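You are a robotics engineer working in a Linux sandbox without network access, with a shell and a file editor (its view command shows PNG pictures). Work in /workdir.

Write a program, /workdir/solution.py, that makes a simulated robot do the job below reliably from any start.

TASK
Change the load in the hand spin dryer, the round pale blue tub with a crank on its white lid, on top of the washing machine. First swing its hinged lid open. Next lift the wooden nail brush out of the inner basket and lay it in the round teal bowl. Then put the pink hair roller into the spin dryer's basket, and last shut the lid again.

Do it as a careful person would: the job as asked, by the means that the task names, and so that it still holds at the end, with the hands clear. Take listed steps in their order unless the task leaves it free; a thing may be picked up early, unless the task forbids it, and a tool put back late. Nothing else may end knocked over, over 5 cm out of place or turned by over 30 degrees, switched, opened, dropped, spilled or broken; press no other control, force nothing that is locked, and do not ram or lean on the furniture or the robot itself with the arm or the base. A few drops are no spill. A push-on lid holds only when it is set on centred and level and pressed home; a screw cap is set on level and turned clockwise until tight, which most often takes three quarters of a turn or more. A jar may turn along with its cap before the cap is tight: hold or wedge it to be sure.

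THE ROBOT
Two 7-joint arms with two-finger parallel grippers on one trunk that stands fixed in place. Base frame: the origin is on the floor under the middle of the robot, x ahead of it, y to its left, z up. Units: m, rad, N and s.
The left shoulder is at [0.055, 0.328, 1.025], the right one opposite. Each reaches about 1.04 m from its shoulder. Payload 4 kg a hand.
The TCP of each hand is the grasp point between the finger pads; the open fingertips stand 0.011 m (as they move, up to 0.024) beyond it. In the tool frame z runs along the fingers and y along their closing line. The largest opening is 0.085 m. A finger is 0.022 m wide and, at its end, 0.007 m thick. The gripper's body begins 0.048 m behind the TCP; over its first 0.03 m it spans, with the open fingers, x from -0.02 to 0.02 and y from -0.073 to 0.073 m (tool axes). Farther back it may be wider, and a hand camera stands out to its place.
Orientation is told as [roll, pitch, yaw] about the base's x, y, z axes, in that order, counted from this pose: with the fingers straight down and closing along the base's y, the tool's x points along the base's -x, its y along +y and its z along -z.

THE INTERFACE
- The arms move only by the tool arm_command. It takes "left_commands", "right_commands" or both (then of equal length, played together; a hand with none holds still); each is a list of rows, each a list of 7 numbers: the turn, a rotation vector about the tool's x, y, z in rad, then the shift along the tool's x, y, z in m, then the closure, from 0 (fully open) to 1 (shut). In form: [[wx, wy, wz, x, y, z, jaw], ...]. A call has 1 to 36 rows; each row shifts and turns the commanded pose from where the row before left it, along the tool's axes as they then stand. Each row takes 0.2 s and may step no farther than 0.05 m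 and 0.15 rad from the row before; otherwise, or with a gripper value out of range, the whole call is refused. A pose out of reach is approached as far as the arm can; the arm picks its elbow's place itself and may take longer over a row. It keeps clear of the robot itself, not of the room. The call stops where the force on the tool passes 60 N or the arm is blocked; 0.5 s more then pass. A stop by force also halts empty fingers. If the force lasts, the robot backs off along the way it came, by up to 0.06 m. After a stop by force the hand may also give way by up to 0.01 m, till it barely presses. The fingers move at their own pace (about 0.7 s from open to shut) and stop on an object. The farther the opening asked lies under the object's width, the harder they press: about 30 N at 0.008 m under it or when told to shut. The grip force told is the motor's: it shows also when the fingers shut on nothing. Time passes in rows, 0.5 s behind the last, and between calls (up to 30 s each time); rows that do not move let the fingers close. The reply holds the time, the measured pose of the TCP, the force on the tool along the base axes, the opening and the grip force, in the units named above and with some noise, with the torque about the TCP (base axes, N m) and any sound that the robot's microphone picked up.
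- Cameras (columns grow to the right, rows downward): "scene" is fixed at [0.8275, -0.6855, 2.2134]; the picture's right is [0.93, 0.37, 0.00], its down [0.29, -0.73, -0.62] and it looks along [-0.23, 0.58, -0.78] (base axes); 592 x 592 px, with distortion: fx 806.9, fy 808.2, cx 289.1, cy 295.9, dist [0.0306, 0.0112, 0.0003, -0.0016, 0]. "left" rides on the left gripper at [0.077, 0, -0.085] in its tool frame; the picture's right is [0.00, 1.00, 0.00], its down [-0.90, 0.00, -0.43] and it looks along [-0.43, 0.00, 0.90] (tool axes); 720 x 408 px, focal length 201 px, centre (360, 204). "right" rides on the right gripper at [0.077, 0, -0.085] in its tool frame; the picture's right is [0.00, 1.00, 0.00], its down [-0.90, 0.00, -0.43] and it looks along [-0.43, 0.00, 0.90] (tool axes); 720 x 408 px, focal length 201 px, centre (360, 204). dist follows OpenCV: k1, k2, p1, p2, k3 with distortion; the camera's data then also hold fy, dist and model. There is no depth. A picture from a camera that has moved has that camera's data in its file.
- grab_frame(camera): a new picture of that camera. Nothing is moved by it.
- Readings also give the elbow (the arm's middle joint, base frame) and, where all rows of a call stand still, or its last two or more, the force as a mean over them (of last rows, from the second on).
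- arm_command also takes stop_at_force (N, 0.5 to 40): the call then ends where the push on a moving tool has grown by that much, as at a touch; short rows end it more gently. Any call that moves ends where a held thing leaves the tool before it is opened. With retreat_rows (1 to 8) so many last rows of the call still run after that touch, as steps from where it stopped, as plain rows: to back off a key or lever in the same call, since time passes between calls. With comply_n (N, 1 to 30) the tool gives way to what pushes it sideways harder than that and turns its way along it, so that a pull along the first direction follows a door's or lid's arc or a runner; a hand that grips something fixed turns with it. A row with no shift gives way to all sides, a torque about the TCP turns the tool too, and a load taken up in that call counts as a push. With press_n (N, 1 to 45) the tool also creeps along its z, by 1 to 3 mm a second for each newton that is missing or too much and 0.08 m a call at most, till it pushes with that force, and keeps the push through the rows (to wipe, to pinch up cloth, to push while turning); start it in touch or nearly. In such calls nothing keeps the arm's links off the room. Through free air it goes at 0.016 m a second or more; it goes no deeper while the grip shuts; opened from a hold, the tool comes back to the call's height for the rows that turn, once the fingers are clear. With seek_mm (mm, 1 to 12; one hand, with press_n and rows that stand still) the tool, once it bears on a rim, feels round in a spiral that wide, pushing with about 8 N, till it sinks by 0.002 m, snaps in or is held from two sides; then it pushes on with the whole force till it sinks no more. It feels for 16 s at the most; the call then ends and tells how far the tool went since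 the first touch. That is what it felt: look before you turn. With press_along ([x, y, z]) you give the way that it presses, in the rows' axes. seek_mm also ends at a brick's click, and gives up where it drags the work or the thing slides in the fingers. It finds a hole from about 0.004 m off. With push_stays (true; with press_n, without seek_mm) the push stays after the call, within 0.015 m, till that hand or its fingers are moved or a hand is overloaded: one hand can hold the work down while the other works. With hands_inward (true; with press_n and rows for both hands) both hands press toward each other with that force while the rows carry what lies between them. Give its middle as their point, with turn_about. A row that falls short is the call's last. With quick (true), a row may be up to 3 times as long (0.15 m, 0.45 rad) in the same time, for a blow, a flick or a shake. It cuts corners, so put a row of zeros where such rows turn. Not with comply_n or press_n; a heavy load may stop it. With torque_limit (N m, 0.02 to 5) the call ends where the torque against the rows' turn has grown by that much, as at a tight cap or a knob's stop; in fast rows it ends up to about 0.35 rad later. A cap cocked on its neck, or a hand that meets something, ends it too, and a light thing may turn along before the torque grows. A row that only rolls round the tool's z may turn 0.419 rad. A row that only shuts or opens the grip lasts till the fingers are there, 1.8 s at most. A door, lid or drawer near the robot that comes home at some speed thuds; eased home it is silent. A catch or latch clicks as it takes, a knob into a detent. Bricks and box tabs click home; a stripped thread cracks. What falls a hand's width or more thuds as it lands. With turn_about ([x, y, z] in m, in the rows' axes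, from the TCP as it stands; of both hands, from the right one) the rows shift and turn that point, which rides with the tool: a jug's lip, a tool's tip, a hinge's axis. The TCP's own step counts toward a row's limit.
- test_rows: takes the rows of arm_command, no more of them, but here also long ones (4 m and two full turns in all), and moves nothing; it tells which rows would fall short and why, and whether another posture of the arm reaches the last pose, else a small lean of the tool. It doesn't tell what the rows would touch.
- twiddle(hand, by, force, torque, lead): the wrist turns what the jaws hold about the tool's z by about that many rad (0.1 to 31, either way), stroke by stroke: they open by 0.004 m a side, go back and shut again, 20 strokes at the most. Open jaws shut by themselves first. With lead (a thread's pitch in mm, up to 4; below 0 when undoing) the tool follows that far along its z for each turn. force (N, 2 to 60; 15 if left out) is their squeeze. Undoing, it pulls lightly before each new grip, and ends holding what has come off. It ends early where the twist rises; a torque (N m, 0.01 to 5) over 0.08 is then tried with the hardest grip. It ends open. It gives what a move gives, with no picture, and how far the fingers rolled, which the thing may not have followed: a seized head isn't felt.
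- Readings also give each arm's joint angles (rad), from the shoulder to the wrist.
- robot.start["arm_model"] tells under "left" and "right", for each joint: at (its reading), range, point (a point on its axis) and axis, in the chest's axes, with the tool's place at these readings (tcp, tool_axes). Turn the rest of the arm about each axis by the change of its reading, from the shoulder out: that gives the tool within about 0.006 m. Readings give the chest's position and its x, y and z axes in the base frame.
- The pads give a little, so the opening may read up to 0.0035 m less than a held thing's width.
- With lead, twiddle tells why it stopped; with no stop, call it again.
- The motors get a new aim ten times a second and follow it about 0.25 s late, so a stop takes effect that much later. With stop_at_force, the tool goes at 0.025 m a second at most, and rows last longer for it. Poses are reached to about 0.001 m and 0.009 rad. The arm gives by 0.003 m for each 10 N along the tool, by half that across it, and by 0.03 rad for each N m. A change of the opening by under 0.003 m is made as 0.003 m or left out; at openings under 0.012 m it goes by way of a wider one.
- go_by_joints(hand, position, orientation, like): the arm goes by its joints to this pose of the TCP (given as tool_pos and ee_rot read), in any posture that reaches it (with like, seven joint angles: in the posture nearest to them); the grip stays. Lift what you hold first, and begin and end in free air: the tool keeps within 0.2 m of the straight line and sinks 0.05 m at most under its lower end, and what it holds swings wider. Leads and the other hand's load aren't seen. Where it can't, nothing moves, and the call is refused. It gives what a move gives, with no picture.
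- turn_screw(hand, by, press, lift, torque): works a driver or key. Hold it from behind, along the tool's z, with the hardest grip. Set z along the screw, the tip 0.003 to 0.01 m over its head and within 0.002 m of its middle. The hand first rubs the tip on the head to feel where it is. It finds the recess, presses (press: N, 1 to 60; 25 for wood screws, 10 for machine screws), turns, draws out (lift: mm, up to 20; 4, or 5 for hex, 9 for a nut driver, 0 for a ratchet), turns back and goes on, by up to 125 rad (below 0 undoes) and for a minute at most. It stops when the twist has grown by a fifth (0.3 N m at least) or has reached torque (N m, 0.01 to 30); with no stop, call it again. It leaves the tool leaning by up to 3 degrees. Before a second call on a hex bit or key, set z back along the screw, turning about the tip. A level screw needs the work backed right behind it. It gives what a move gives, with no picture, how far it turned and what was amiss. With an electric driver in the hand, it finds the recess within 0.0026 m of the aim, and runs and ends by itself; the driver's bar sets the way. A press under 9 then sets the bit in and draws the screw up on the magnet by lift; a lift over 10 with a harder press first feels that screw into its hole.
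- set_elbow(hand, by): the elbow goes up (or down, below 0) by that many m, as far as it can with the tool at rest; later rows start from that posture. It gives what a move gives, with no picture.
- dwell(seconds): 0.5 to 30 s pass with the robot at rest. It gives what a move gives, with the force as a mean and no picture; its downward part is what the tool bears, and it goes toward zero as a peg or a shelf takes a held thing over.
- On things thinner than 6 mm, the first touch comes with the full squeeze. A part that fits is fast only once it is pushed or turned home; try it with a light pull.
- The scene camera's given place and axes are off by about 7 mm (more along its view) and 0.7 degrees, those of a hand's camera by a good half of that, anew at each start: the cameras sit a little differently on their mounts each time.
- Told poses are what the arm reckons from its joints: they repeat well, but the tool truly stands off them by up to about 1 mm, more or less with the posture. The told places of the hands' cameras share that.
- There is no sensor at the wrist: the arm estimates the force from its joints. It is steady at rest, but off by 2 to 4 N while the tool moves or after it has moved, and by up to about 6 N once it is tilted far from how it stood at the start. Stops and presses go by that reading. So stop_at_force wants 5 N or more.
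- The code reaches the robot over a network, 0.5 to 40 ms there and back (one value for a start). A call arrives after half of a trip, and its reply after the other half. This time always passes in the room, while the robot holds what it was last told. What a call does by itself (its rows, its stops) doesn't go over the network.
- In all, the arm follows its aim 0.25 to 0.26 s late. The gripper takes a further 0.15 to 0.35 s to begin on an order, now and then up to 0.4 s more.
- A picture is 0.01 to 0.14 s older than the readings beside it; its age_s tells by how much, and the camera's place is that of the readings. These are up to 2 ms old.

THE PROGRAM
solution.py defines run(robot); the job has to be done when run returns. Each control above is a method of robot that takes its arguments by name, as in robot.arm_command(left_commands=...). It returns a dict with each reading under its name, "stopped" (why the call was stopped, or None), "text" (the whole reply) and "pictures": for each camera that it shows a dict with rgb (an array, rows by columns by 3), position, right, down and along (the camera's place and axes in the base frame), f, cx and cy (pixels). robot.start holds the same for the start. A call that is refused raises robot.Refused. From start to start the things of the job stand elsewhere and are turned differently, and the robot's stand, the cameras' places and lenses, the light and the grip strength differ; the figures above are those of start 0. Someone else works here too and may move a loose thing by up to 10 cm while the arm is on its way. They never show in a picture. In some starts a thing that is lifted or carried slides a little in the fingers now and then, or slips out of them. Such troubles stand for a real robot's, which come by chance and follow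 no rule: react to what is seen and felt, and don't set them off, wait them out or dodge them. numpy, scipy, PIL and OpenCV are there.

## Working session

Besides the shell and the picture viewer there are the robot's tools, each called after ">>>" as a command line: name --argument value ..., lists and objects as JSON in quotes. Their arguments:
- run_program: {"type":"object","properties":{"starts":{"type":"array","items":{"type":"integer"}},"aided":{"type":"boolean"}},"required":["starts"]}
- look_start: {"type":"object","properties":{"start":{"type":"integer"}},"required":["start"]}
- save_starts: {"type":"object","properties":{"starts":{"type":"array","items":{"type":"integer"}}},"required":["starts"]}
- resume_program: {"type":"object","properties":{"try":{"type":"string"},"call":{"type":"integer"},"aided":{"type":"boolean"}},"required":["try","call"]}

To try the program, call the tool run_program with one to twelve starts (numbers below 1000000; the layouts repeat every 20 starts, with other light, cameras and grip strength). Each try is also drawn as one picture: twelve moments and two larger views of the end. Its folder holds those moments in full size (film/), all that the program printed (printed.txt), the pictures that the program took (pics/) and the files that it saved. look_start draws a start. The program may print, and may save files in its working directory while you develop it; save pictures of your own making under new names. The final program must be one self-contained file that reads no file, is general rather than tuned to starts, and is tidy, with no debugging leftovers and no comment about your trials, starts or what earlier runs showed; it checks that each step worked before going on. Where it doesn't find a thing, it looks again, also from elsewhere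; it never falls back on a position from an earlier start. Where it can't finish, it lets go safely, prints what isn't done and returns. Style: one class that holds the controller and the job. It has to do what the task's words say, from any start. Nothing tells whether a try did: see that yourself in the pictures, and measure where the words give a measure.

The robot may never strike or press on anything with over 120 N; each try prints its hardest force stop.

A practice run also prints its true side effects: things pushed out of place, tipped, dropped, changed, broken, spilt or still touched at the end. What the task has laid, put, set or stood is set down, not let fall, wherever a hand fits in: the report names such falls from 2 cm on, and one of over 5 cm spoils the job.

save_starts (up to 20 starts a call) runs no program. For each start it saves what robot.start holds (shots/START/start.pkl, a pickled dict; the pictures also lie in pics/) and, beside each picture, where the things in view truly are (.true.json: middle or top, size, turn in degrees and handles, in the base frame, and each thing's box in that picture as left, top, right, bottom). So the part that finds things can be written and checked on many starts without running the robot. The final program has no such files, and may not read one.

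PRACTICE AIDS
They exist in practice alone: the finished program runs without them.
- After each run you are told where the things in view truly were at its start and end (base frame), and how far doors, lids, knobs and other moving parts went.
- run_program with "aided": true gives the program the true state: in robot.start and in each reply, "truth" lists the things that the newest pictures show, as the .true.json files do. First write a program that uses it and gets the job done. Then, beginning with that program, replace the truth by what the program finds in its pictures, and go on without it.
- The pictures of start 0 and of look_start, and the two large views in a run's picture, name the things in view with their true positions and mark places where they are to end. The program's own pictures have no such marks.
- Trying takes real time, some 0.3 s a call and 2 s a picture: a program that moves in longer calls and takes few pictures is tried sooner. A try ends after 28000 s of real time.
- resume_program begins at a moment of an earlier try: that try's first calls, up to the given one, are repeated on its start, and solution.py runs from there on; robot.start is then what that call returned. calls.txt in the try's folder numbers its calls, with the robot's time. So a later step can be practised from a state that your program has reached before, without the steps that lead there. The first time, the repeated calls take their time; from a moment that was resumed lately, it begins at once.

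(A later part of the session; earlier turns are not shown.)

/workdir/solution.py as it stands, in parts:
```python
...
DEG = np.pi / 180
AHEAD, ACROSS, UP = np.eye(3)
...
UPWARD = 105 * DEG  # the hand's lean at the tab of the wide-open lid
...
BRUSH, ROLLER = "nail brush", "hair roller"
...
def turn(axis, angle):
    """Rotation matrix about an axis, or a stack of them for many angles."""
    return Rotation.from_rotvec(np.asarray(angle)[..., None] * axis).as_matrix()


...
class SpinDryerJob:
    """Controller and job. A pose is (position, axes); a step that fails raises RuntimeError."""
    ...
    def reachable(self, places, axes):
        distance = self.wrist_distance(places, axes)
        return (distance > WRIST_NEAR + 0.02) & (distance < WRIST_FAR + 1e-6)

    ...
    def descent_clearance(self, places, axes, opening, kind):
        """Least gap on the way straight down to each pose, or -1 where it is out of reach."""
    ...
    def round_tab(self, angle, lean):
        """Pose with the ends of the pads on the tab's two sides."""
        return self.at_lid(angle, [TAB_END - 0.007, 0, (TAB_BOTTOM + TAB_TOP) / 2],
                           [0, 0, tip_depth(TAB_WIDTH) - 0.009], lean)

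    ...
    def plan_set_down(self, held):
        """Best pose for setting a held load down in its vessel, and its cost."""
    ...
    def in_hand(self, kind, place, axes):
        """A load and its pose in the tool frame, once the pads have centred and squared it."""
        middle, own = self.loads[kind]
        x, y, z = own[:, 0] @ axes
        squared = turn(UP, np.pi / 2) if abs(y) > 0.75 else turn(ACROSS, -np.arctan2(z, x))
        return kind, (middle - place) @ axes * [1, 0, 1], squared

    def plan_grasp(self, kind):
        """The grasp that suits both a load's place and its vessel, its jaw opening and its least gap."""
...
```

>>> run_program --starts '[16,36,56]' --aided true

```text
start 16: the program ran to its end; ended at 342 s after 200 calls; force stops 0; side effects: none; picture: runs/033_start16/film.png
truly, at the start (base frame, m): hand spin dryer lid middle [0.917, 0.104, 1.035], turned to -0.0 degrees (shut 0.0, open 100.0); mixing bowl middle [0.663, -0.038, 0.887], turned 62.0 degrees; hair roller middle [0.794, -0.049, 0.889], turned 3.0 degrees; tumble dryer water tank middle [0.582, -0.403, 0.776], slid to 0.0 (shut 0.0, open 0.2); washing machine start button middle [0.542, -0.213, 0.768], slid to -0.0 (shut 0.0, open 0.002); face cloth middle [0.679, -0.459, 0.863], its own corners [[0.615, -0.566, 0.86], [0.619, -0.566, 0.867], [0.638, -0.347, 0.866], [0.634, -0.347, 0.86]], 53% lying open; tumble dryer program dial middle [0.485, -0.58, 0.784], turned to -0.0 degrees (shut 0.0, open 315.0)
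truly, at the end (base frame, m): hand spin dryer lid middle [1.028, 0.096, 1.158], turned to 84.2 degrees (shut 0.0, open 100.0); nail brush middle [0.913, 0.094, 0.914], turned -12.0 degrees; mixing bowl middle [0.663, -0.038, 0.887], turned 62.0 degrees; hair roller middle [0.794, -0.049, 0.889], turned 3.0 degrees; spin dryer basket top [0.914, 0.105, 0.899], turned -92.0 degrees; tumble dryer water tank middle [0.582, -0.403, 0.776], slid to 0.0 (shut 0.0, open 0.2); face cloth middle [0.679, -0.459, 0.863], its own corners [[0.615, -0.566, 0.86], [0.619, -0.566, 0.867], [0.638, -0.347, 0.866], [0.634, -0.347, 0.86]], 53% lying open; tumble dryer program dial middle [0.485, -0.58, 0.784], turned to -0.0 degrees (shut 0.0, open 315.0)
truly, parts that move: hand spin dryer lid turns from 0 (shut) to 100 (open) degrees: -0 at the start, -0 to 84.2 on the way, 84.2 at the end; tumble dryer water tank slides from 0 (shut) to 200 (open) mm: 0 at the start, 0 to 0 on the way, 0 at the end; washing machine start button slides from 0 (shut) to 2 (open) mm: -0 at the start, -0 to -0 on the way, -0 at the end; tumble dryer program dial turns from 0 (shut) to 315 (open) degrees: -0 at the start, -0 to -0 on the way, -0 at the end; spin dryer crank turns from 0 (shut) to 360 (open) degrees: 0 at the start, 0 to 0 on the way, 0 at the end; washing machine program dial turns from 0 (shut) to 315 (open) degrees: -0 at the start, -0 to -0 on the way, -0 at the end; washing machine soap drawer slides from 0 (shut) to 200 (open) mm: 0 at the start, 0 to 0 on the way, 0 at the end; spin dryer basket turns from 0 (shut) to 360 (open) degrees: 0 at the start, 0 to 2.2 on the way, 2.1 at the end
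Trying again: the hand was stopped on its way down to the nail brush.
Trying again: the hand was stopped on its way down to the nail brush.
Trying again: the hand was stopped on its way down to the nail brush.
Trying again: the hand was stopped on its way down to the nail brush.
Trying again: the hand was stopped on its way down to the nail brush.
Trying again: the fingers missed the nail brush.
Trying again: the hand was stopped on its way down to the nail brush.
Trying again: the hand was stopped on its way down to the nail brush.
Trying again: the hand was stopped on its way down to the nail brush.
Trying again: the hand was stopped on its way down to the nail brush.
Trying again: the hand was stopped on its way down to the nail brush.
Trying again: the hand was stopped on its way down to the nail brush.
Giving up: too many attempts have failed. Not done: lay the nail brush in the bowl, put the hair roller into the basket, shut the lid.

start 36: the program ran to its end; ended at 341 s after 181 calls; force stops 0; side effects: none; picture: runs/033_start36/film.png
truly, at the start (base frame, m): hand spin dryer lid middle [0.917, 0.104, 1.037], turned to -0.0 degrees (shut 0.0, open 100.0); mixing bowl middle [0.663, -0.038, 0.889], turned 62.0 degrees; hair roller middle [0.794, -0.049, 0.891], turned 3.0 degrees; tumble dryer water tank middle [0.582, -0.403, 0.777], slid to 0.0 (shut 0.0, open 0.2); washing machine start button middle [0.542, -0.213, 0.769], slid to -0.0 (shut 0.0, open 0.002); face cloth middle [0.679, -0.459, 0.864], its own corners [[0.615, -0.566, 0.862], [0.619, -0.566, 0.869], [0.638, -0.347, 0.868], [0.634, -0.347, 0.862]], 53% lying open; tumble dryer program dial middle [0.485, -0.58, 0.785], turned to -0.0 degrees (shut 0.0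, open 315.0)
truly, at the end (base frame, m): hand spin dryer lid middle [0.913, 0.104, 1.037], turned to -0.0 degrees (shut 0.0, open 100.0); nail brush middle [0.663, -0.039, 0.878], turned 30.0 degrees; mixing bowl middle [0.663, -0.038, 0.889], turned 62.0 degrees; tumble dryer water tank middle [0.582, -0.403, 0.777], slid to 0.0 (shut 0.0, open 0.2); face cloth middle [0.679, -0.459, 0.864], its own corners [[0.615, -0.566, 0.862], [0.619, -0.566, 0.869], [0.638, -0.347, 0.868], [0.634, -0.347, 0.862]], 53% lying open; tumble dryer program dial middle [0.485, -0.58, 0.785], turned to -0.0 degrees (shut 0.0, open 315.0)
truly, parts that move: hand spin dryer lid turns from 0 (shut) to 100 (open) degrees: -0 at the start, -0 to 84.5 on the way, -0 at the end; tumble dryer water tank slides from 0 (shut) to 200 (open) mm: 0 at the start, 0 to 0 on the way, 0 at the end; washing machine start button slides from 0 (shut) to 2 (open) mm: -0 at the start, -0 to -0 on the way, -0 at the end; tumble dryer program dial turns from 0 (shut) to 315 (open) degrees: -0 at the start, -0 to -0 on the way, -0 at the end; spin dryer crank turns from 0 (shut) to 360 (open) degrees: 0 at the start, 0 to 0 on the way, 0 at the end; washing machine program dial turns from 0 (shut) to 315 (open) degrees: -0 at the start, -0 to -0 on the way, -0 at the end; washing machine power button slides from 0 (shut) to 2 (open) mm: -0 at the start, -0 to -0 on the way, -0 at the end; washing machine soap drawer slides from 0 (shut) to 200 (open) mm: 0 at the start, 0 to 0 on the way, 0 at the end
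Trying again: the hand was stopped on its way down to the nail brush.
Trying again: the fingers missed the nail brush.
Trying again: the nail brush had to be slid into the open.

start 56: the program ran to its end; ended at 165 s after 74 calls; force stops 0; side effects: none; picture: runs/033_start56/film.png
truly, at the start (base frame, m): hand spin dryer lid middle [0.575, 0.722, 1.032], turned to -0.0 degrees (shut 0.0, open 100.0); mixing bowl middle [0.496, 0.442, 0.884], turned 107.0 degrees; hair roller middle [0.596, 0.527, 0.886], turned 48.0 degrees; washing machine soap drawer middle [0.311, 0.621, 0.773], slid to 0.0 (shut 0.0, open 0.2); spin dryer crank middle [0.548, 0.699, 1.056], turned to 0.0 degrees (shut 0.0, open 360.0)
truly, at the end (base frame, m): hand spin dryer lid middle [0.575, 0.722, 1.032], turned to -0.0 degrees (shut 0.0, open 100.0); mixing bowl middle [0.496, 0.442, 0.884], turned 107.0 degrees; hair roller middle [0.596, 0.527, 0.886], turned 48.0 degrees
truly, parts that move: hand spin dryer lid turns from 0 (shut) to 100 (open) degrees: -0 at the start, -0 to -0 on the way, -0 at the end; washing machine soap drawer slides from 0 (shut) to 200 (open) mm: 0 at the start, 0 to 0 on the way, 0 at the end; spin dryer crank turns from 0 (shut) to 360 (open) degrees: 0 at the start, 0 to 0 on the way, 0 at the end; washing machine program dial turns from 0 (shut) to 315 (open) degrees: -0 at the start, -0 to -0 on the way, -0 at the end; washing machine power button slides from 0 (shut) to 2 (open) mm: -0 at the start, -0 to -0 on the way, -0 at the end; washing machine start button slides from 0 (shut) to 2 (open) mm: -0 at the start, -0 to -0 on the way, -0 at the end; tumble dryer water tank slides from 0 (shut) to 200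 (open) mm: 0 at the start, 0 to 0 on the way, 0 at the end; tumble dryer program dial turns from 0 (shut) to 315 (open) degrees: -0 at the start, -0 to -0 on the way, -0 at the end
Giving up: the spin dryer is nowhere to be seen. Not done: open the lid, lay the nail brush in the bowl, put the hair roller into the basket, shut the lid.
```

>>> save_starts --starts '[56,76,96,116,136,156,176,196,216,236,256,276,296,316,336,356,376,396,416,436]'

```text
shots/56: start.pkl, pics/000_scene.true.json, pics/000_right.true.json, pics/000_left.true.json
shots/76: start.pkl, pics/000_scene.true.json, pics/000_right.true.json, pics/000_left.true.json
shots/96: start.pkl, pics/000_scene.true.json, pics/000_right.true.json, pics/000_left.true.json
shots/116: start.pkl, pics/000_scene.true.json, pics/000_right.true.json, pics/000_left.true.json
shots/136: start.pkl, pics/000_scene.true.json, pics/000_right.true.json, pics/000_left.true.json
shots/156: start.pkl, pics/000_scene.true.json, pics/000_right.true.json, pics/000_left.true.json
shots/176: start.pkl, pics/000_scene.true.json, pics/000_right.true.json, pics/000_left.true.json
shots/196: start.pkl, pics/000_scene.true.json, pics/000_right.true.json, pics/000_left.true.json
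shots/216: start.pkl, pics/000_scene.true.json, pics/000_right.true.json, pics/000_left.true.json
shots/236: start.pkl, pics/000_scene.true.json, pics/000_right.true.json, pics/000_left.true.json
shots/256: start.pkl, pics/000_scene.true.json, pics/000_right.true.json, pics/000_left.true.json
shots/276: start.pkl, pics/000_scene.true.json, pics/000_right.true.json, pics/000_left.true.json
shots/296: start.pkl, pics/000_scene.true.json, pics/000_right.true.json, pics/000_left.true.json
shots/316: start.pkl, pics/000_scene.true.json, pics/000_right.true.json, pics/000_left.true.json
shots/336: start.pkl, pics/000_scene.true.json, pics/000_right.true.json, pics/000_left.true.json
shots/356: start.pkl, pics/000_scene.true.json, pics/000_right.true.json, pics/000_left.true.json
shots/376: start.pkl, pics/000_scene.true.json, pics/000_right.true.json, pics/000_left.true.json
shots/396: start.pkl, pics/000_scene.true.json, pics/000_right.true.json, pics/000_left.true.json
shots/416: start.pkl, pics/000_scene.true.json, pics/000_right.true.json, pics/000_left.true.json
shots/436: start.pkl, pics/000_scene.true.json, pics/000_right.true.json, pics/000_left.true.json
```

View /workdir/runs/033_start56/film.png

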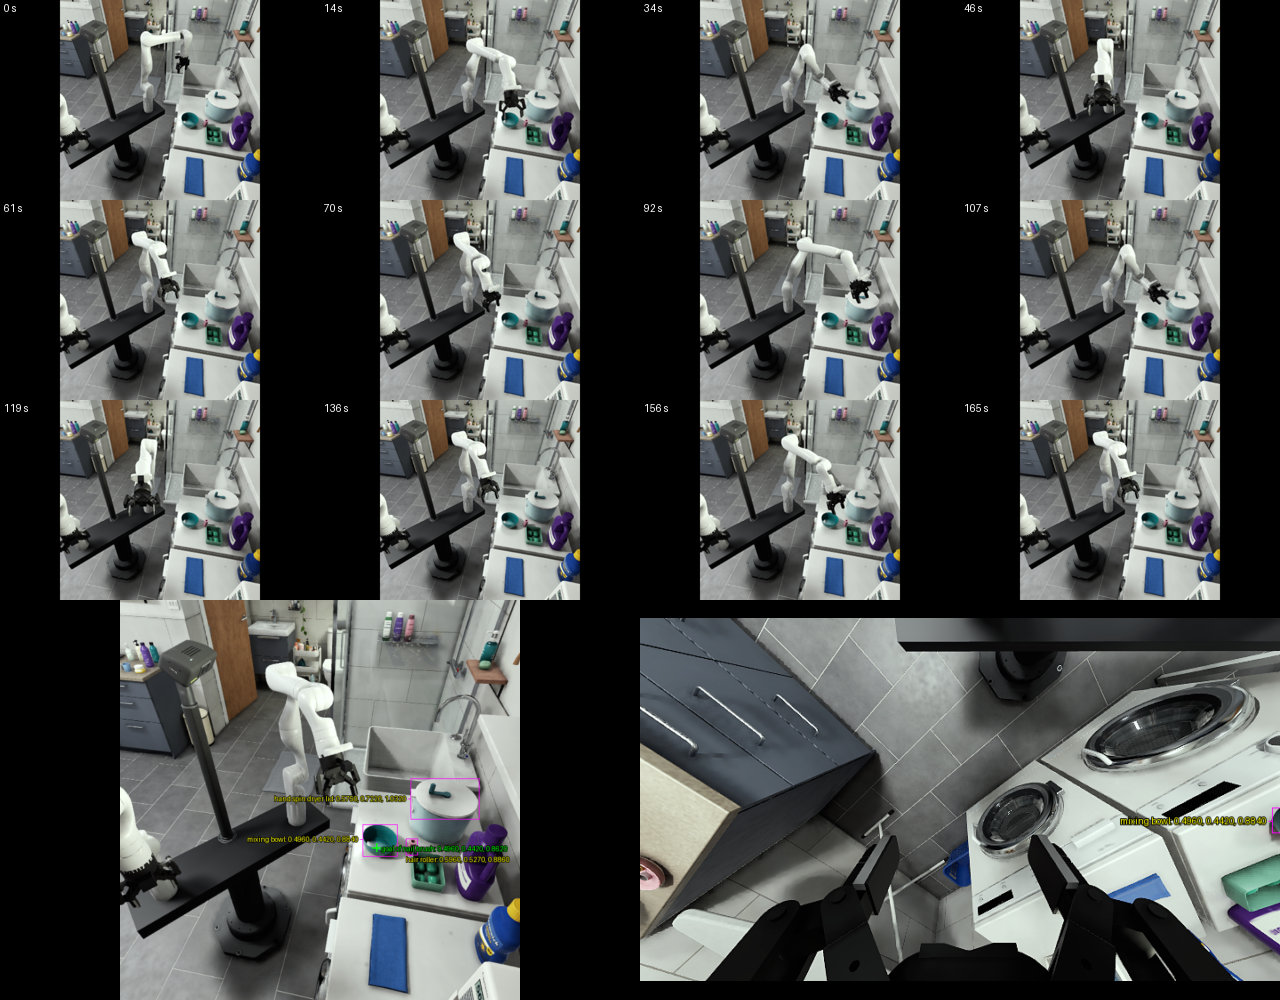

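```bash
cd /workdir && cat > dev/stands.py <<'E'
import glob,json,collections,sys,pickle
import numpy as np
G=collections.defaultdict(list)
for d in glob.glob('shots/*'):
    s=int(d.split('/')[1]); T={}
    for f in glob.glob(d+'/pics/*.true.json'):
        j=json.load(open(f)); j=j if isinstance(j,list) else j.get('things',j)
        for x in j: T[x['name']]=x
    l=T['hand spin dryer lid']['centre']; b=T.get('mixing bowl',{}).get('centre',[0,0]); r=T.get('hair roller',{}).get('centre',[0,0])
    G[(s%20,round(l[0],2),round(l[1],2),round(b[0],2),round(b[1],2),round(r[0],2),round(r[1],2))].append((s,l[2]))
for k in sorted(G):
    if len(sys.argv)>1 and k[0]<int(sys.argv[1]): continue
    v=sorted(G[k]); print(k,len(v),[a for a,_ in v][:6],min(z for _,z in v),max(z for _,z in v))
E
python dev/stands.py
```

```text
(0, 0.74, 0.34, 0.56, 0.05, 0.56, 0.3) 9 [0, 300, 320, 340, 360, 380] 1.02 1.037
(1, 0.76, 0.21, 0.56, -0.06, 0.53, 0.29) 9 [1, 301, 321, 341, 361, 381] 1.022 1.037
(2, 0.79, -0.01, 0.56, -0.26, 0.56, 0.01) 9 [2, 302, 322, 342, 362, 382] 1.022 1.036
(3, 0.78, 0.19, 0.59, -0.09, 0.63, 0.18) 9 [3, 303, 323, 343, 363, 383] 1.019 1.032
(4, 0.8, 0.25, 0.59, -0.05, 0.63, 0.17) 9 [4, 304, 324, 344, 364, 384] 1.019 1.035
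(5, 0.77, 0.24, 0.57, -0.03, 0.65, 0.08) 9 [5, 305, 325, 345, 365, 385] 1.023 1.036
(6, 0.79, 0.17, 0.62, -0.13, 0.58, 0.14) 9 [6, 306, 326, 346, 366, 386] 1.019 1.036
(7, 0.74, 0.29, 0.56, 0.0, 0.56, -0.1) 9 [7, 307, 327, 347, 367, 387] 1.023 1.035
(8, 0.85, 0.26, 0.63, -0.04, 0.62, 0.1) 2 [328, 428] 1.032 1.034
(8, 0.9, 0.22, 0.68, -0.09, 0.67, 0.05) 7 [8, 308, 348, 368, 388, 408] 1.025 1.037
(9, 0.75, 0.13, 0.54, -0.14, 0.54, 0.13) 4 [349, 369, 389, 429] 1.026 1.032
(9, 0.81, 0.17, 0.6, -0.09, 0.59, 0.18) 5 [9, 309, 329, 409, 449] 1.019 1.038
(16, 0.57, 0.72, 0.5, 0.44, 0.6, 0.53) 9 [56, 96, 136, 216, 256, 296] 1.028 1.034
(16, 0.92, 0.1, 0.66, -0.04, 0.79, -0.05) 11 [76, 116, 156, 176, 196, 236] 1.018 1.036
```

>>> save_starts --starts '[310,311,312,313,314,315,317,318,319,330,331,332,333,334,335,337,338,339,353,373]'

```text
shots/310: start.pkl, pics/000_scene.true.json, pics/000_right.true.json, pics/000_left.true.json
shots/311: start.pkl, pics/000_scene.true.json, pics/000_right.true.json, pics/000_left.true.json
shots/312: start.pkl, pics/000_scene.true.json, pics/000_right.true.json, pics/000_left.true.json
shots/313: start.pkl, pics/000_scene.true.json, pics/000_right.true.json, pics/000_left.true.json
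shots/314: start.pkl, pics/000_scene.true.json, pics/000_right.true.json, pics/000_left.true.json
shots/315: start.pkl, pics/000_scene.true.json, pics/000_right.true.json, pics/000_left.true.json
shots/317: start.pkl, pics/000_scene.true.json, pics/000_right.true.json, pics/000_left.true.json
shots/318: start.pkl, pics/000_scene.true.json, pics/000_right.true.json, pics/000_left.true.json
shots/319: start.pkl, pics/000_scene.true.json, pics/000_right.true.json, pics/000_left.true.json
shots/330: start.pkl, pics/000_scene.true.json, pics/000_right.true.json, pics/000_left.true.json
shots/331: start.pkl, pics/000_scene.true.json, pics/000_right.true.json, pics/000_left.true.json
shots/332: start.pkl, pics/000_scene.true.json, pics/000_right.true.json, pics/000_left.true.json
shots/333: start.pkl, pics/000_scene.true.json, pics/000_right.true.json, pics/000_left.true.json
shots/334: start.pkl, pics/000_scene.true.json, pics/000_right.true.json, pics/000_left.true.json
shots/335: start.pkl, pics/000_scene.true.json, pics/000_right.true.json, pics/000_left.true.json
shots/337: start.pkl, pics/000_scene.true.json, pics/000_right.true.json, pics/000_left.true.json
shots/338: start.pkl, pics/000_scene.true.json, pics/000_right.true.json, pics/000_left.true.json
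shots/339: start.pkl, pics/000_scene.true.json, pics/000_right.true.json, pics/000_left.true.json
shots/353: start.pkl, pics/000_scene.true.json, pics/000_right.true.json, pics/000_left.true.json
shots/373: start.pkl, pics/000_scene.true.json, pics/000_right.true.json, pics/000_left.true.json
```

>>> save_starts --starts '[350,351,352,393,354,355,357,358,359,370,371,372,413,374,375,377,378,379,433,453]'

```text
shots/350: start.pkl, pics/000_scene.true.json, pics/000_right.true.json, pics/000_left.true.json
shots/351: start.pkl, pics/000_scene.true.json, pics/000_right.true.json, pics/000_left.true.json
shots/352: start.pkl, pics/000_scene.true.json, pics/000_right.true.json, pics/000_left.true.json
shots/393: start.pkl, pics/000_scene.true.json, pics/000_right.true.json, pics/000_left.true.json
shots/354: start.pkl, pics/000_scene.true.json, pics/000_right.true.json, pics/000_left.true.json
shots/355: start.pkl, pics/000_scene.true.json, pics/000_right.true.json, pics/000_left.true.json
shots/357: start.pkl, pics/000_scene.true.json, pics/000_right.true.json, pics/000_left.true.json
shots/358: start.pkl, pics/000_scene.true.json, pics/000_right.true.json, pics/000_left.true.json
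shots/359: start.pkl, pics/000_scene.true.json, pics/000_right.true.json, pics/000_left.true.json
shots/370: start.pkl, pics/000_scene.true.json, pics/000_right.true.json, pics/000_left.true.json
shots/371: start.pkl, pics/000_scene.true.json, pics/000_right.true.json, pics/000_left.true.json
shots/372: start.pkl, pics/000_scene.true.json, pics/000_right.true.json, pics/000_left.true.json
shots/413: start.pkl, pics/000_scene.true.json, pics/000_right.true.json, pics/000_left.true.json
shots/374: start.pkl, pics/000_scene.true.json, pics/000_right.true.json, pics/000_left.true.json
shots/375: start.pkl, pics/000_scene.true.json, pics/000_right.true.json, pics/000_left.true.json
shots/377: start.pkl, pics/000_scene.true.json, pics/000_right.true.json, pics/000_left.true.json
shots/378: start.pkl, pics/000_scene.true.json, pics/000_right.true.json, pics/000_left.true.json
shots/379: start.pkl, pics/000_scene.true.json, pics/000_right.true.json, pics/000_left.true.json
shots/433: start.pkl, pics/000_scene.true.json, pics/000_right.true.json, pics/000_left.true.json
shots/453: start.pkl, pics/000_scene.true.json, pics/000_right.true.json, pics/000_left.true.json
```

```bash
cd /workdir && python dev/stands.py 10; grep -n "plan_grasp\|STOP\|Trying\|find_load\|find_dryer" runs/033_start16/log.txt | cut -c1-330 | head -40
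```

```text
(10, 0.82, 0.21, 0.61, -0.06, 0.63, 0.11) 4 [310, 330, 350, 370] 1.02 1.038
(11, 0.74, 0.12, 0.56, -0.16, 0.57, 0.07) 4 [311, 331, 351, 371] 1.02 1.033
(12, 0.78, 0.28, 0.59, -0.01, 0.61, 0.19) 4 [312, 332, 352, 372] 1.021 1.037
(13, 0.86, 0.09, 0.64, -0.11, 0.53, -0.1) 8 [313, 333, 353, 373, 393, 413] 1.02 1.037
(14, 0.77, 0.24, 0.59, -0.05, 0.6, 0.15) 4 [314, 334, 354, 374] 1.024 1.038
(15, 0.8, 0.31, 0.62, 0.02, 0.57, 0.3) 4 [315, 335, 355, 375] 1.023 1.037
(16, 0.57, 0.72, 0.5, 0.44, 0.6, 0.53) 9 [56, 96, 136, 216, 256, 296] 1.028 1.034
(16, 0.92, 0.1, 0.66, -0.04, 0.79, -0.05) 11 [76, 116, 156, 176, 196, 236] 1.018 1.036
(17, 0.76, 0.33, 0.59, -0.05, 0.56, 0.18) 4 [317, 337, 357, 377] 1.021 1.033
(18, 0.78, 0.16, 0.59, -0.12, 0.58, 0.14) 4 [318, 338, 358, 378] 1.018 1.037
(19, 0.77, 0.2, 0.58, -0.08, 0.55, 0.17) 4 [319, 339, 359, 379] 1.027 1.034
6:#8 18.9 open_lid/find_dryer/look_at/travel n9 p[0.852 0.154 1.165] lean40 F[ 1. -3. -4.] w0.0851 g0.0 |q[ 0.2  0.8  0.1  0.4 -0.1  1.2  0.1] e[0.37 0.27 1.31]| D[0.919 0.104 0.857] -0.0 R[0.794 -0.049 0.889] B[0.663 -0.038 0.887] 
7:#10 23.7 open_lid/find_dryer/look_at/travel/mind_posture/travel n17 p[ 0.634 -0.075  1.437] lean90 F[ 0.  1. -6.] w0.0851 g0.1 |q[ 0.6  0.2 -0.   1.4 -0.1 -0.   0. ] e[0.13 0.29 1.44]| D[0.919 0.104 0.857] -0.0 R[0.794 -0.049 0.889] B[0.663 -0.038 0.887] 
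8:#11 25.8 open_lid/find_dryer/look_at/travel/mind_posture/take_posture  p[ 0.603 -0.055  1.586] lean119 F[-1.  2. -8.] w0.0851 g0.1 |q[ 0.6  0.2 -0.   1.4 -0.  -0.5  0. ] e[0.13 0.29 1.44]| D[0.919 0.104 0.857] -0.0 R[0.794 -0.049 0.889] B[0.663 -0.038 0.887] 
9:#12 31.0 open_lid/find_dryer/look_at/travel n23 p[0.712 0.137 1.057] lean76 F[-1. -1. -6.] w0.0851 g0.1 |q[ 0.6  0.5  0.2  2.  -0.7 -0.7  0.3] e[0.24 0.21 1.39]| D[0.919 0.104 0.857] -0.0 R[0.794 -0.049 0.889] B[0.663 -0.038 0.887] 
10:  ~ fit_dryer open_lid/find_dryer (array([ 0.9192,  0.1034,  0.8553, -0.0901,  0.0023]), np.float64(0.57))
11:  ~ fit_dryer open_lid/find_dryer (array([ 0.9191,  0.1033,  0.8557, -0.0908,  0.0007]), np.float64(0.57))
12:  = find_dryer ('err', array([-0.2, -0.3, -1.3, -0.7,  0. ]))
20:#21 54.2 open_lid/find_dryer/look_at/set_jaws n1 p[0.855 0.11  1.227] lean105 F[-0.  1. -5.] w0.0851 g0.0 |q[ 0.5  0.7  0.2  1.5 -0.3 -0.9  0.2] e[0.32 0.21 1.34]| D[0.919 0.104 0.857] 84.2 R[0.794 -0.049 0.889] B[0.663 -0.038 0.887] 
21:#22 55.3 open_lid/find_dryer/look_at/travel n2 p[0.832 0.111 1.213] lean95 F[ 1. -0. -7.] w0.0851 g0.0 |q[ 0.5  0.6  0.2  1.6 -0.4 -0.7  0.2] e[0.28 0.22 1.36]| D[0.919 0.104 0.857] 84.2 R[0.794 -0.049 0.889] B[0.663 -0.038 0.887] 
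22:#24 57.3 open_lid/find_dryer/look_at/travel n6 p[0.791 0.116 1.088] lean77 F[ 1. -2. -4.] w0.0851 g0.1 |q[ 0.5  0.6  0.2  1.7 -0.5 -0.5  0.3] e[0.27 0.22 1.37]| D[0.919 0.104 0.857] 84.2 N[0.919 0.104 0.914] R[0.794 -0.049 0.889] B[0.663 -0.038 0.887] 
23:  ~ fit_dryer open_lid/find_dryer (array([ 0.9178,  0.1043,  0.858 , -0.0832,  1.4953]), np.float64(0.58))
24:  ~ fit_dryer open_lid/find_dryer (array([ 0.9179,  0.1043,  0.8581, -0.0847,  1.4933]), np.float64(0.58))
25:  = find_dryer ('err', array([-1.6,  0.4,  1. , -0.2,  1.5]))
31:#31 72.1 find_load/look_down_on/travel n11 p[0.824 0.148 1.096] lean35 F[-0. -1. -2.] w0.0851 g0.0 |q[ 0.3  0.8  0.1  0.7 -0.1  1.   0.1] e[0.35 0.26 1.32]| D[0.919 0.104 0.857] 84.2 N[0.919 0.104 0.914] R[0.794 -0.049 0.889] B[0.663 -0.038 0.887] 
32:#33 74.2 find_load/look_down_on/travel n6 p[0.763 0.064 1.101] lean45 F[-1. -1. -3.] w0.0851 g0.0 |q[ 0.8  0.7  0.5  0.9  0.2  0.9 -0.8] e[0.26 0.13 1.33]| D[0.919 0.104 0.857] 84.2 N[0.919 0.104 0.914] R[0.794 -0.049 0.889] B[0.663 -0.038 0.887] 
33:  ~ fit_load find_load (array([0.9175, 0.1035, 0.9133]), array([-1.  ,  0.07, -0.06]), np.float64(1.0), np.float64(0.55))
34:  = find_load ('nail brush', 'err', array([-1.5, -0.5,  0.5]), array([-1.  ,  0.07, -0.  ]), array([ 1.  , -0.07,  0.  ]))
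35:  = plan_grasp ((array([0.0183, 0.0002, 0.0194]), array([ 0.63, -0.18, -0.75])), np.float64(0.064), 'gap', array([-0.012]))
38:#37 81.8 pick_up/slide/descend n9 p[0.893 0.106 0.99 ] lean36 F[ 1. -2. -1.] w0.0 g34.7 |q[ 0.3  1.1  0.1  0.5 -0.1  1.   0. ] e[0.42 0.23 1.23]| D[0.919 0.104 0.857] 84.2 N[0.919 0.104 0.914] R[0.794 -0.049 0.889] B[0.663 -0.038 0.887] STOP stopped in row 8 (left hand): the force on the tool changed by as much as was asked; 
39:Trying again: the hand was stopped on its way down to the nail brush.
45:#44 94.2 find_load/look_down_on/travel n11 p[0.824 0.147 1.09 ] lean35 F[-1. -2. -1.] w0.0851 g0.0 |q[ 0.2  0.8  0.1  0.7 -0.1  1.   0.1] e[0.35 0.26 1.32]| D[0.919 0.104 0.857] 84.2 N[0.919 0.104 0.914] R[0.794 -0.049 0.889] B[0.663 -0.038 0.887] 
46:#46 96.2 find_load/look_down_on/travel n6 p[0.762 0.066 1.101] lean45 F[-0. -2. -3.] w0.0851 g0.0 |q[ 0.8  0.7  0.5  1.   0.2  0.9 -0.9] e[0.26 0.13 1.34]| D[0.919 0.104 0.857] 84.2 N[0.919 0.104 0.914] R[0.794 -0.049 0.889] B[0.663 -0.038 0.887] 
47:  ~ fit_load find_load (array([0.9173, 0.1032, 0.9132]), array([ 1.  , -0.07,  0.06]), np.float64(1.0), np.float64(0.58))
48:  = find_load ('nail brush', 'err', array([-1.7, -0.8,  0.5]), array([ 1.  , -0.07,  0.  ]), array([ 1.  , -0.07,  0.  ]))
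49:  = plan_grasp ((array([0.0183, 0.0002, 0.0194]), array([ 0.63, -0.18, -0.75])), np.float64(0.064), 'gap', array([-0.0122]))
55:#53 104.9 pick_up/descend n9 p[0.934 0.104 0.973] lean41 F[ 0.  0. -1.] w0.0644 g0.1 |q[ 0.3  1.2  0.1  0.4 -0.1  0.9 -0.2] e[0.43 0.24 1.2 ]| D[0.917 0.104 0.857] 84.2 N[0.918 0.104 0.914] R[0.794 -0.049 0.889] B[0.663 -0.038 0.887] STOP stopped in row 3 (left hand): the force on the tool changed by as much as was asked; the
56:Trying again: the hand was stopped on its way down to the nail brush.
62:#60 116.9 find_load/look_down_on/travel n10 p[0.827 0.108 1.091] lean35 F[ 1. -1. -1.] w0.0851 g0.1 |q[ 0.3  0.8  0.   0.6 -0.   1.1 -0. ] e[0.36 0.24 1.31]| D[0.917 0.104 0.857] 84.2 N[0.918 0.104 0.914] R[0.794 -0.049 0.889] B[0.663 -0.038 0.887] 
63:#62 119.1 find_load/look_down_on/travel n6 p[0.84  0.22  1.101] lean45 F[ 0. -0. -2.] w0.0851 g0.2 |q[-0.2  0.9 -0.4  0.7 -0.3  1.1  0.9] e[0.37 0.4  1.3 ]| D[0.917 0.104 0.857] 84.2 N[0.918 0.104 0.914] R[0.794 -0.049 0.889] B[0.663 -0.038 0.887] 
64:  ~ fit_load find_load (array([0.9167, 0.104 , 0.9137]), array([ 1.  , -0.07,  0.06]), np.float64(1.0), np.float64(0.68))
65:  = find_load ('nail brush', 'err', array([-1.3,  0. ,  0.5]), array([ 1.  , -0.07,  0.  ]), array([ 1.  , -0.07,  0.  ]))
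66:  = plan_grasp ((array([0.0183, 0.0002, 0.0194]), array([ 0.63, -0.18, -0.75])), np.float64(0.064), 'gap', array([-0.013]))
69:#66 126.8 pick_up/slide/descend n9 p[0.892 0.107 0.991] lean36 F[-1. -1. -2.] w0.0 g24.7 |q[ 0.3  1.   0.   0.5 -0.   1.   0. ] e[0.41 0.24 1.24]| D[0.917 0.104 0.857] 84.2 N[0.917 0.104 0.914] R[0.794 -0.049 0.889] B[0.663 -0.038 0.887] STOP stopped in row 8 (left hand): the force on the tool changed by as much as was asked;
70:Trying again: the hand was stopped on its way down to the nail brush.
76:#73 138.8 find_load/look_down_on/travel n11 p[0.822 0.148 1.09 ] lean35 F[-1. -1. -2.] w0.0851 g0.0 |q[ 0.2  0.8  0.   0.7 -0.   1.   0. ] e[0.35 0.27 1.33]| D[0.917 0.104 0.857] 84.2 N[0.918 0.104 0.914] R[0.794 -0.049 0.889] B[0.663 -0.038 0.887] 
77:#75 140.9 find_load/look_down_on/travel n6 p[0.762 0.066 1.101] lean45 F[ 0. -1. -2.] w0.0851 g0.0 |q[ 0.8  0.7  0.5  1.   0.3  0.9 -0.9] e[0.26 0.13 1.34]| D[0.917 0.104 0.857] 84.2 N[0.918 0.104 0.914] R[0.794 -0.049 0.889] B[0.663 -0.038 0.887] 
78:  ~ fit_load find_load (array([0.9161, 0.104 , 0.9131]), array([ 1.  , -0.06,  0.05]), np.float64(1.0), np.float64(0.48))
79:  = find_load ('nail brush', 'err', array([-1.9, -0. ,  0.5]), array([ 1.  , -0.06,  0.  ]), array([ 1.  , -0.07,  0.  ]))
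80:  = plan_grasp ((array([0.0269, 0.0013, 0.024 ]), array([ 0.62, -0.3 , -0.72])), np.float64(0.064), 'gap', array([-0.0125]))
86:#82 150.4 pick_up/descend n8 p[0.942 0.105 0.97 ] lean44 F[ 1. -2. -3.] w0.064 g0.1 |q[ 0.2  1.2 -0.1  0.4 -0.2  0.8 -0.2] e[0.44 0.27 1.2 ]| D[0.917 0.105 0.857] 84.2 N[0.917 0.104 0.914] R[0.794 -0.049 0.889] B[0.663 -0.038 0.887] STOP stopped in row 4 (left hand): the force on the tool changed by as much as was asked; the 
```

```bash
cd /workdir && cat > dev/t40.py <<'E'
import pickle,types,sys
exec(open('solution.py').read())
st=pickle.load(open('shots/76/start.pkl','rb'))
j=SpinDryerJob(types.SimpleNamespace(start=st))
print(j.shoulder)
for z in (0.84,0.86):
  for d in (0.80,0.83,0.85,0.86,0.87,0.88,0.893,0.91,0.93):
    b=-14.5*DEG
    p=j.shoulder+d*np.array([np.cos(b),np.sin(b),0])
    j.dryer=np.array([p[0],p[1],z,-5*DEG,90*DEG]); j.bowl=np.array([0.663,-0.038,z])
    j.loads={BRUSH:(np.array([p[0],p[1],z+0.057]),turn(UP,-5*DEG))}
    g,o,gap=j.plan_grasp(BRUSH)
    goal = next((angle for angle in np.arange(91, 76, -1) * DEG if j.reachable(*j.round_tab(angle + 4 * DEG, UPWARD))), 76 * DEG)
    m=j.loads[BRUSH][0]
    j.loads={ROLLER:(np.array([0.794,-0.049,z+0.032]),turn(-ACROSS,np.pi/2))}
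    g2,o2,gap2=j.plan_grasp(ROLLER)
    pose,c=j.plan_set_down(j.in_hand(ROLLER,*g2))
    gd=j.descent_clearance(pose[0][None],pose[1][None],0.042,ROLLER)
    print(z,d,'gap',round(gap*1e3,1),g and ((g[0]-m).round(3),round(np.degrees(np.arccos(-g[1][2,2])))),'lid',round(goal/DEG),'roller gap',round(gap2*1e3),'down',(gd*1e3).round(),round(np.degrees(np.arccos(-pose[1][2,2]))))
E
python dev/t40.py; grep -n "plan_grasp\|STOP\|Trying" runs/033_start36/log.txt | cut -c1-250
```

```text
[0.0548 0.3281 1.0248]
0.84 0.8 gap 15.2 (array([ 0.021, -0.002,  0.017]), 24) lid 91 roller gap 10 down [17.] 36
0.84 0.83 gap 10.1 (array([ 0.028, -0.002,  0.016]), 32) lid 91 roller gap 13 down [17.] 36
0.84 0.85 gap 4.1 (array([ 0.027, -0.002,  0.015]), 36) lid 91 roller gap 18 down [17.] 36
0.84 0.86 gap 4.1 (array([ 0.027, -0.002,  0.015]), 36) lid 91 roller gap 14 down [12.] 40
0.84 0.87 gap 1.1 (array([ 0.027, -0.001,  0.019]), 37) lid 88 roller gap 18 down [12.] 40
0.84 0.88 gap -3.6 (array([ 0.027, -0.002,  0.015]), 40) lid 86 roller gap 13 down [3.] 44
0.84 0.893 gap -12.0 (array([ 0.018, -0.   ,  0.019]), 41) lid 83 roller gap 16 down [-8.] 44
0.84 0.91 gap -13.0 None lid 79 roller gap 13 down [-18.] 44
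0.84 0.93 gap -13.0 None lid 76 roller gap 14 down [-27.] 48
0.86 0.8 gap 15.2 (array([ 0.021, -0.002,  0.017]), 24) lid 91 roller gap 10 down [17.] 36
0.86 0.83 gap 10.1 (array([ 0.028, -0.002,  0.016]), 32) lid 91 roller gap 13 down [17.] 36
0.86 0.85 gap 4.1 (array([ 0.027, -0.002,  0.015]), 36) lid 91 roller gap 14 down [12.] 40
0.86 0.86 gap 1.1 (array([ 0.027, -0.001,  0.019]), 37) lid 89 roller gap 14 down [12.] 40
0.86 0.87 gap -3.6 (array([ 0.027, -0.002,  0.015]), 40) lid 87 roller gap 18 down [3.] 44
0.86 0.88 gap -5.0 (array([ 0.027, -0.001,  0.019]), 41) lid 85 roller gap 13 down [3.] 44
0.86 0.893 gap -12.0 (array([ 0.018, -0.   ,  0.019]), 41) lid 82 roller gap 16 down [-8.] 44
0.86 0.91 gap -13.0 None lid 78 roller gap 13 down [-18.] 44
0.86 0.93 gap -13.0 None lid 76 roller gap 14 down [-27.] 48
35:  = plan_grasp ((array([ 0.0261, -0.0019,  0.0234]), array([ 0.7 , -0.04, -0.72])), np.float64(0.064), 'gap', array([-0.0112]))
38:#37 81.1 pick_up/slide/descend n10 p[0.895 0.117 0.993] lean36 F[-1. -1. -0.] w0.0 g22.7 |q[ 0.3  1.1  0.1  0.5 -0.1  1.   0. ] e[0.42 0.24 1.23]| D[0.919 0.104 0.859] 84.5 N[0.919 0.104 0.915] R[0.794 -0.049 0.891] B[0.663 -0.038 0.889] STOP stop
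39:Trying again: the hand was stopped on its way down to the nail brush.
49:  = plan_grasp ((array([ 0.0261, -0.002 ,  0.0234]), array([ 0.7 , -0.04, -0.72])), np.float64(0.064), 'gap', array([-0.0105]))
55:#53 107.7 pick_up/descend n8 p[0.944 0.103 0.946] lean44 F[-1. -0.  0.] w0.0639 g0.1 |q[ 0.4  1.2  0.3  0.5 -0.1  0.8 -0.7] e[0.43 0.2  1.19]| D[0.918 0.104 0.859] 84.5 N[0.919 0.104 0.915] R[0.794 -0.049 0.891] B[0.663 -0.038 0.889] STOP stopped 
58:Trying again: the fingers missed the nail brush.
68:  = plan_grasp ((array([ 0.0262, -0.0001,  0.0189]), array([ 0.69, -0.17, -0.71])), np.float64(0.064), 'gap', array([-0.012]))
72:#69 136.6 pick_up/slide n18 p[0.929 0.083 0.971] lean43 F[ 3. -1.  3.] w0.0 g22.6 |q[ 0.2  1.1 -0.1  0.5  0.2  0.8  0.7] e[0.43 0.25 1.21]| D[0.918 0.104 0.859] 84.5 N[0.92 0.084 0.915] R[0.794 -0.049 0.891] B[0.663 -0.038 0.889] STOP stopped in r
75:Trying again: the nail brush had to be slid into the open.
85:  = plan_grasp ((array([ 0.0262, -0.0007,  0.0189]), array([ 0.68, -0.18, -0.71])), np.float64(0.064), 'gap', array([-0.0077]))
101:#100 188.2 set_down/lower_to_touch n25 p[ 0.685 -0.026  0.9  ] lean40 F[-2. -0.  1.] w0.0381 g27.8 |q[ 1.   1.   0.5  1.   0.3  1.  -1.4] e[0.26 0.03 1.24]| D[0.917 0.104 0.859] 84.5 N[0.663 -0.039 0.88]t2 R[0.794 -0.049 0.891] B[0.663 -0.038 0.8
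113:  = plan_grasp ((array([-0.0033,  0.0017,  0.0091]), array([ 0.42, -0.21, -0.88])), np.float64(0.044), 'gap', array([0.0078]))
129:#128 234.8 set_down/lower_to_touch n25 p[0.942 0.097 0.945] lean43 F[-0.  0.  1.] w0.032 g28.0 |q[ 0.3  1.2 -0.   0.5  0.   0.7 -0. ] e[0.44 0.24 1.19]| D[0.917 0.105 0.859] 84.5 N[0.663 -0.039 0.878] R[0.948 0.095 0.935]t15 B[0.663 -0.038 0.889]
172:#169 312.4 shut_lid/stroke_lid n28 p[0.776 0.116 1.051] lean55 F[-1. -0.  2.] w0.05 g22.5 |q[ 0.7  0.6  0.4  1.5  0.2  0.2 -0.5] e[0.25 0.19 1.37]| D[0.915 0.103 0.859] -0.0 N[0.663 -0.039 0.878] R[0.96 0.089 0.933] B[0.663 -0.038 0.889] STOP sto
```

```bash
cd /workdir && cat dev/ed.py && sed -n 1,45p dev/p_motion.py | grep -n "worktop\|shoulder" ; cat dev/t23.py; cat dev/t24.py | head -40; cat dev/truthlib.py; grep -n "AHEAD\|SEARCH_\|worktop_grid" dev/p_motion.py dev/p_vision.py dev/p_job.py dev/p_vhelp.py
```

```text
def sub(f,a,b):
    s=open(f).read(); assert s.count(a)==1,(f,a,s.count(a)); open(f,'w').write(s.replace(a,b))
H,P,M,V,J=['/workdir/dev/p_%s.py'%n for n in('head','vhelp','motion','vision','job')]
import re
def setdef(f,name,new):
    """replace a def (method or function) by new text"""
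    s=open(f).read(); m=re.search(r'^( *)def '+name+r'\(.*?(?=^\n*(?:\1(?:def |@|# -)|def |class )|\Z)',s[:],re.S|re.M)
    ind=m[1]; a=m.start(); rest=s[a:].split('\n'); n=1
    while n<len(rest) and (not rest[n].strip() or rest[n].startswith(ind+' ')): n+=1
    while not rest[n-1].strip(): n-=1
    open(f,'w').write(s[:a]+new.strip('\n')+'\n'+'\n'.join(rest[n:]))
7:        self.shoulders = {hand: np.add(robot.start["chest position"], model["point"][1])
42:    def shoulder(self):
43:        return self.shoulders[self.hand]
import os; os.environ['OMP_NUM_THREADS']='1'; os.environ['OPENBLAS_NUM_THREADS']='1'
exec(open('/workdir/dev/off.py').read())
cv2.setNumThreads(1)
def pairs():
    for run in sorted(glob.glob('runs/0[12]*_start*')):
        if int(run[5:8])<13 or not os.path.exists(run+'/start.pk'): continue
        j=jobof(run); F=sorted(f for f in glob.glob(run+'/s*find_dryer.pkl') if 'scene' not in f)
        i=0
        while i+1<len(F):
            a,b=F[i],F[i+1]; da,db=ld(a),ld(b)
            if da.get('dryer') is None or db.get('dryer') is None or not np.allclose(da['dryer'],db['dryer']): i+=1; continue
            i+=2
            try:
                (v1,_),(v2,T)=viewof(j,a),viewof(j,b); t=true_dryer(T)
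            except Exception as e: continue
            if t is None: continue
            v1['raw'],v2['raw']=[np.float32(d['pic']['rgb'])/255 for d in (da,db)]
            yield run[5:]+':'+a.split('/')[-1][1:4],[v1,v2],da['dryer'],t
def variant(name,views):
    out=[]
    for v in views:
        v=dict(v)
        if 'B' in name:
            im=v['raw']+0.5*v['raw']**8
            v['blurred']={b:cv2.GaussianBlur(im,(0,0),b) for b in (FINE,COARSE)}
        if 'D' in name:
            im=v['raw']+0.3*v['raw']**20
            v['blurred']={b:cv2.GaussianBlur(im,(0,0),b) for b in (FINE,COARSE)}
        if 'E' in name:
            im=v['raw']+0.4*v['raw']**12
            v['blurred']={b:cv2.GaussianBlur(im,(0,0),b) for b in (FINE,COARSE)}
        if 'R' in name:
            v['blurred']={b:cv2.GaussianBlur(v['raw'],(0,0),b) for b in (FINE,COARSE)}
        if 'C' in name:
            v['clear']=v['clear']*(cv2.erode(np.uint8(v['raw'].min(2)>0.96),np.ones((5,5)))==0)
        out.append(v)
    return out
if __name__=='__main__':
    name=sys.argv[1]; res={}
    for key,views,g,t in pairs():
        s,sc=fit_dryer(variant(name,views),g)
        false=fit_dryer(variant(name,views),t+[0.2,-0.1,0,0,0])[1] if hash(key[-2:])%3==0 or True else 0
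        res[key]=((s-t)*SC,sc,false,t[4],np.mean([v['burnt'].mean() for v in views]))
    pickle.dump(res,open(f'dev/r23_{name}.pk','wb'))
import pickle,sys,numpy as np
np.set_printoptions(precision=2,suppress=True,linewidth=200)
for n in sys.argv[1:]:
    r=pickle.load(open(f'dev/r23_{n}.pk','rb')); K=list(r)
    E=np.array([r[k][0] for k in K]); S=np.array([r[k][1] for k in K]); F=np.array([r[k][2] for k in K])
    print(n,len(K),'rms',np.sqrt((E.clip(-8,8)**2).mean(0)),'score pct',np.percentile(S,[0,1,5,50]),'false',np.percentile(F,[50,95,99,100]))
    for k in K:
        e,s,f,a,b=r[k]
        if abs(e[:3]).max()>6 or abs(e[3:]).max()>3.5 or s<0.42: print('   ',k,e,round(s,2),round(f,2),round(a*57.3),round(b,2))
def true_dryer(T):
    L=T['hand spin dryer lid']; P=np.array(L['pivot']); H=np.array(L['handles'][0])
    yaw=np.arctan2(P[1]-H[1],P[0]-H[0]) if L['now']<60 else np.arctan2(-L['axis'][0],L['axis'][1])
    return np.array([P[0]-0.124*np.cos(yaw),P[1]-0.124*np.sin(yaw),P[2]-0.175,yaw,np.radians(L['now'])])
def true_bowl(T):
    b=T['mixing bowl']; return np.array([*b['centre'][:2],b['foot_top_z'][0]])
def true_load(T,kind):
    t=T[kind]; c=np.array(t['centre']); h=t['foot_top_z'][1]-t['foot_top_z'][0]
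    if kind==ROLLER and h>0.055: return c,turn(ACROSS,-np.pi/2)
    return c,turn(UP,np.radians(t['yaw']))
dev/p_motion.py:106:            middle = (over[0] + over[1]) / 2 - back * AHEAD
dev/p_motion.py:148:        wrist = self.shoulder + turn(UP, heading) @ (UPPER_ARM * turn(ACROSS, 0.2) @ UP + FOREARM * AHEAD)
dev/p_vision.py:53:        self.travel(place + 0.16 * AHEAD, axes)
dev/p_vision.py:62:        points = worktop_grid(self.worktop, 0.014)
dev/p_vision.py:88:        feet = worktop_grid(self.worktop, 0.012)
dev/p_vision.py:126:        feet = worktop_grid(self.worktop, 0.01)
dev/p_vision.py:160:            on_worktop = place[0] > SEARCH_X[0] and -0.4 < ahead < 0.11 and abs(aside) < 0.65
dev/p_vision.py:197:        points = worktop_grid(self.worktop + CLUTTER_HEIGHT - 0.003, 0.005)
dev/p_job.py:42:            before = place - 0.04 * turn(UP, self.dryer[3] + aside) @ AHEAD
dev/p_job.py:114:        middles = vessel + offset[:, None] * (turn(UP, outward) @ AHEAD)
dev/p_job.py:141:        axes = turn(turn(UP, heading) @ AHEAD, cant) @ attitude(heading + skew, lean)
dev/p_job.py:196:        over = middle + 0.08 * UP - 0.02 * turn(UP, bearing(middle - self.shoulder)) @ AHEAD
dev/p_vhelp.py:62:def worktop_grid(height, pitch):
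dev/p_vhelp.py:63:    return combinations(np.arange(*SEARCH_X, pitch), np.arange(*SEARCH_Y, pitch), [height]).T
dev/p_vhelp.py:113:        on_lid += [(HINGE_BACK * AHEAD + LID_RADIUS * side + rim * UP, side, face) for side in ring(48)[3:-2]]
dev/p_vhelp.py:114:        on_lid += [((TAB_END, y, tab), AHEAD, face) for y in np.linspace(-0.4, 0.4, 7) * TAB_WIDTH]
dev/p_vhelp.py:232:    rests = [np.eye(3), turn(AHEAD if kind == BRUSH else -ACROSS, np.pi / 2)]
```

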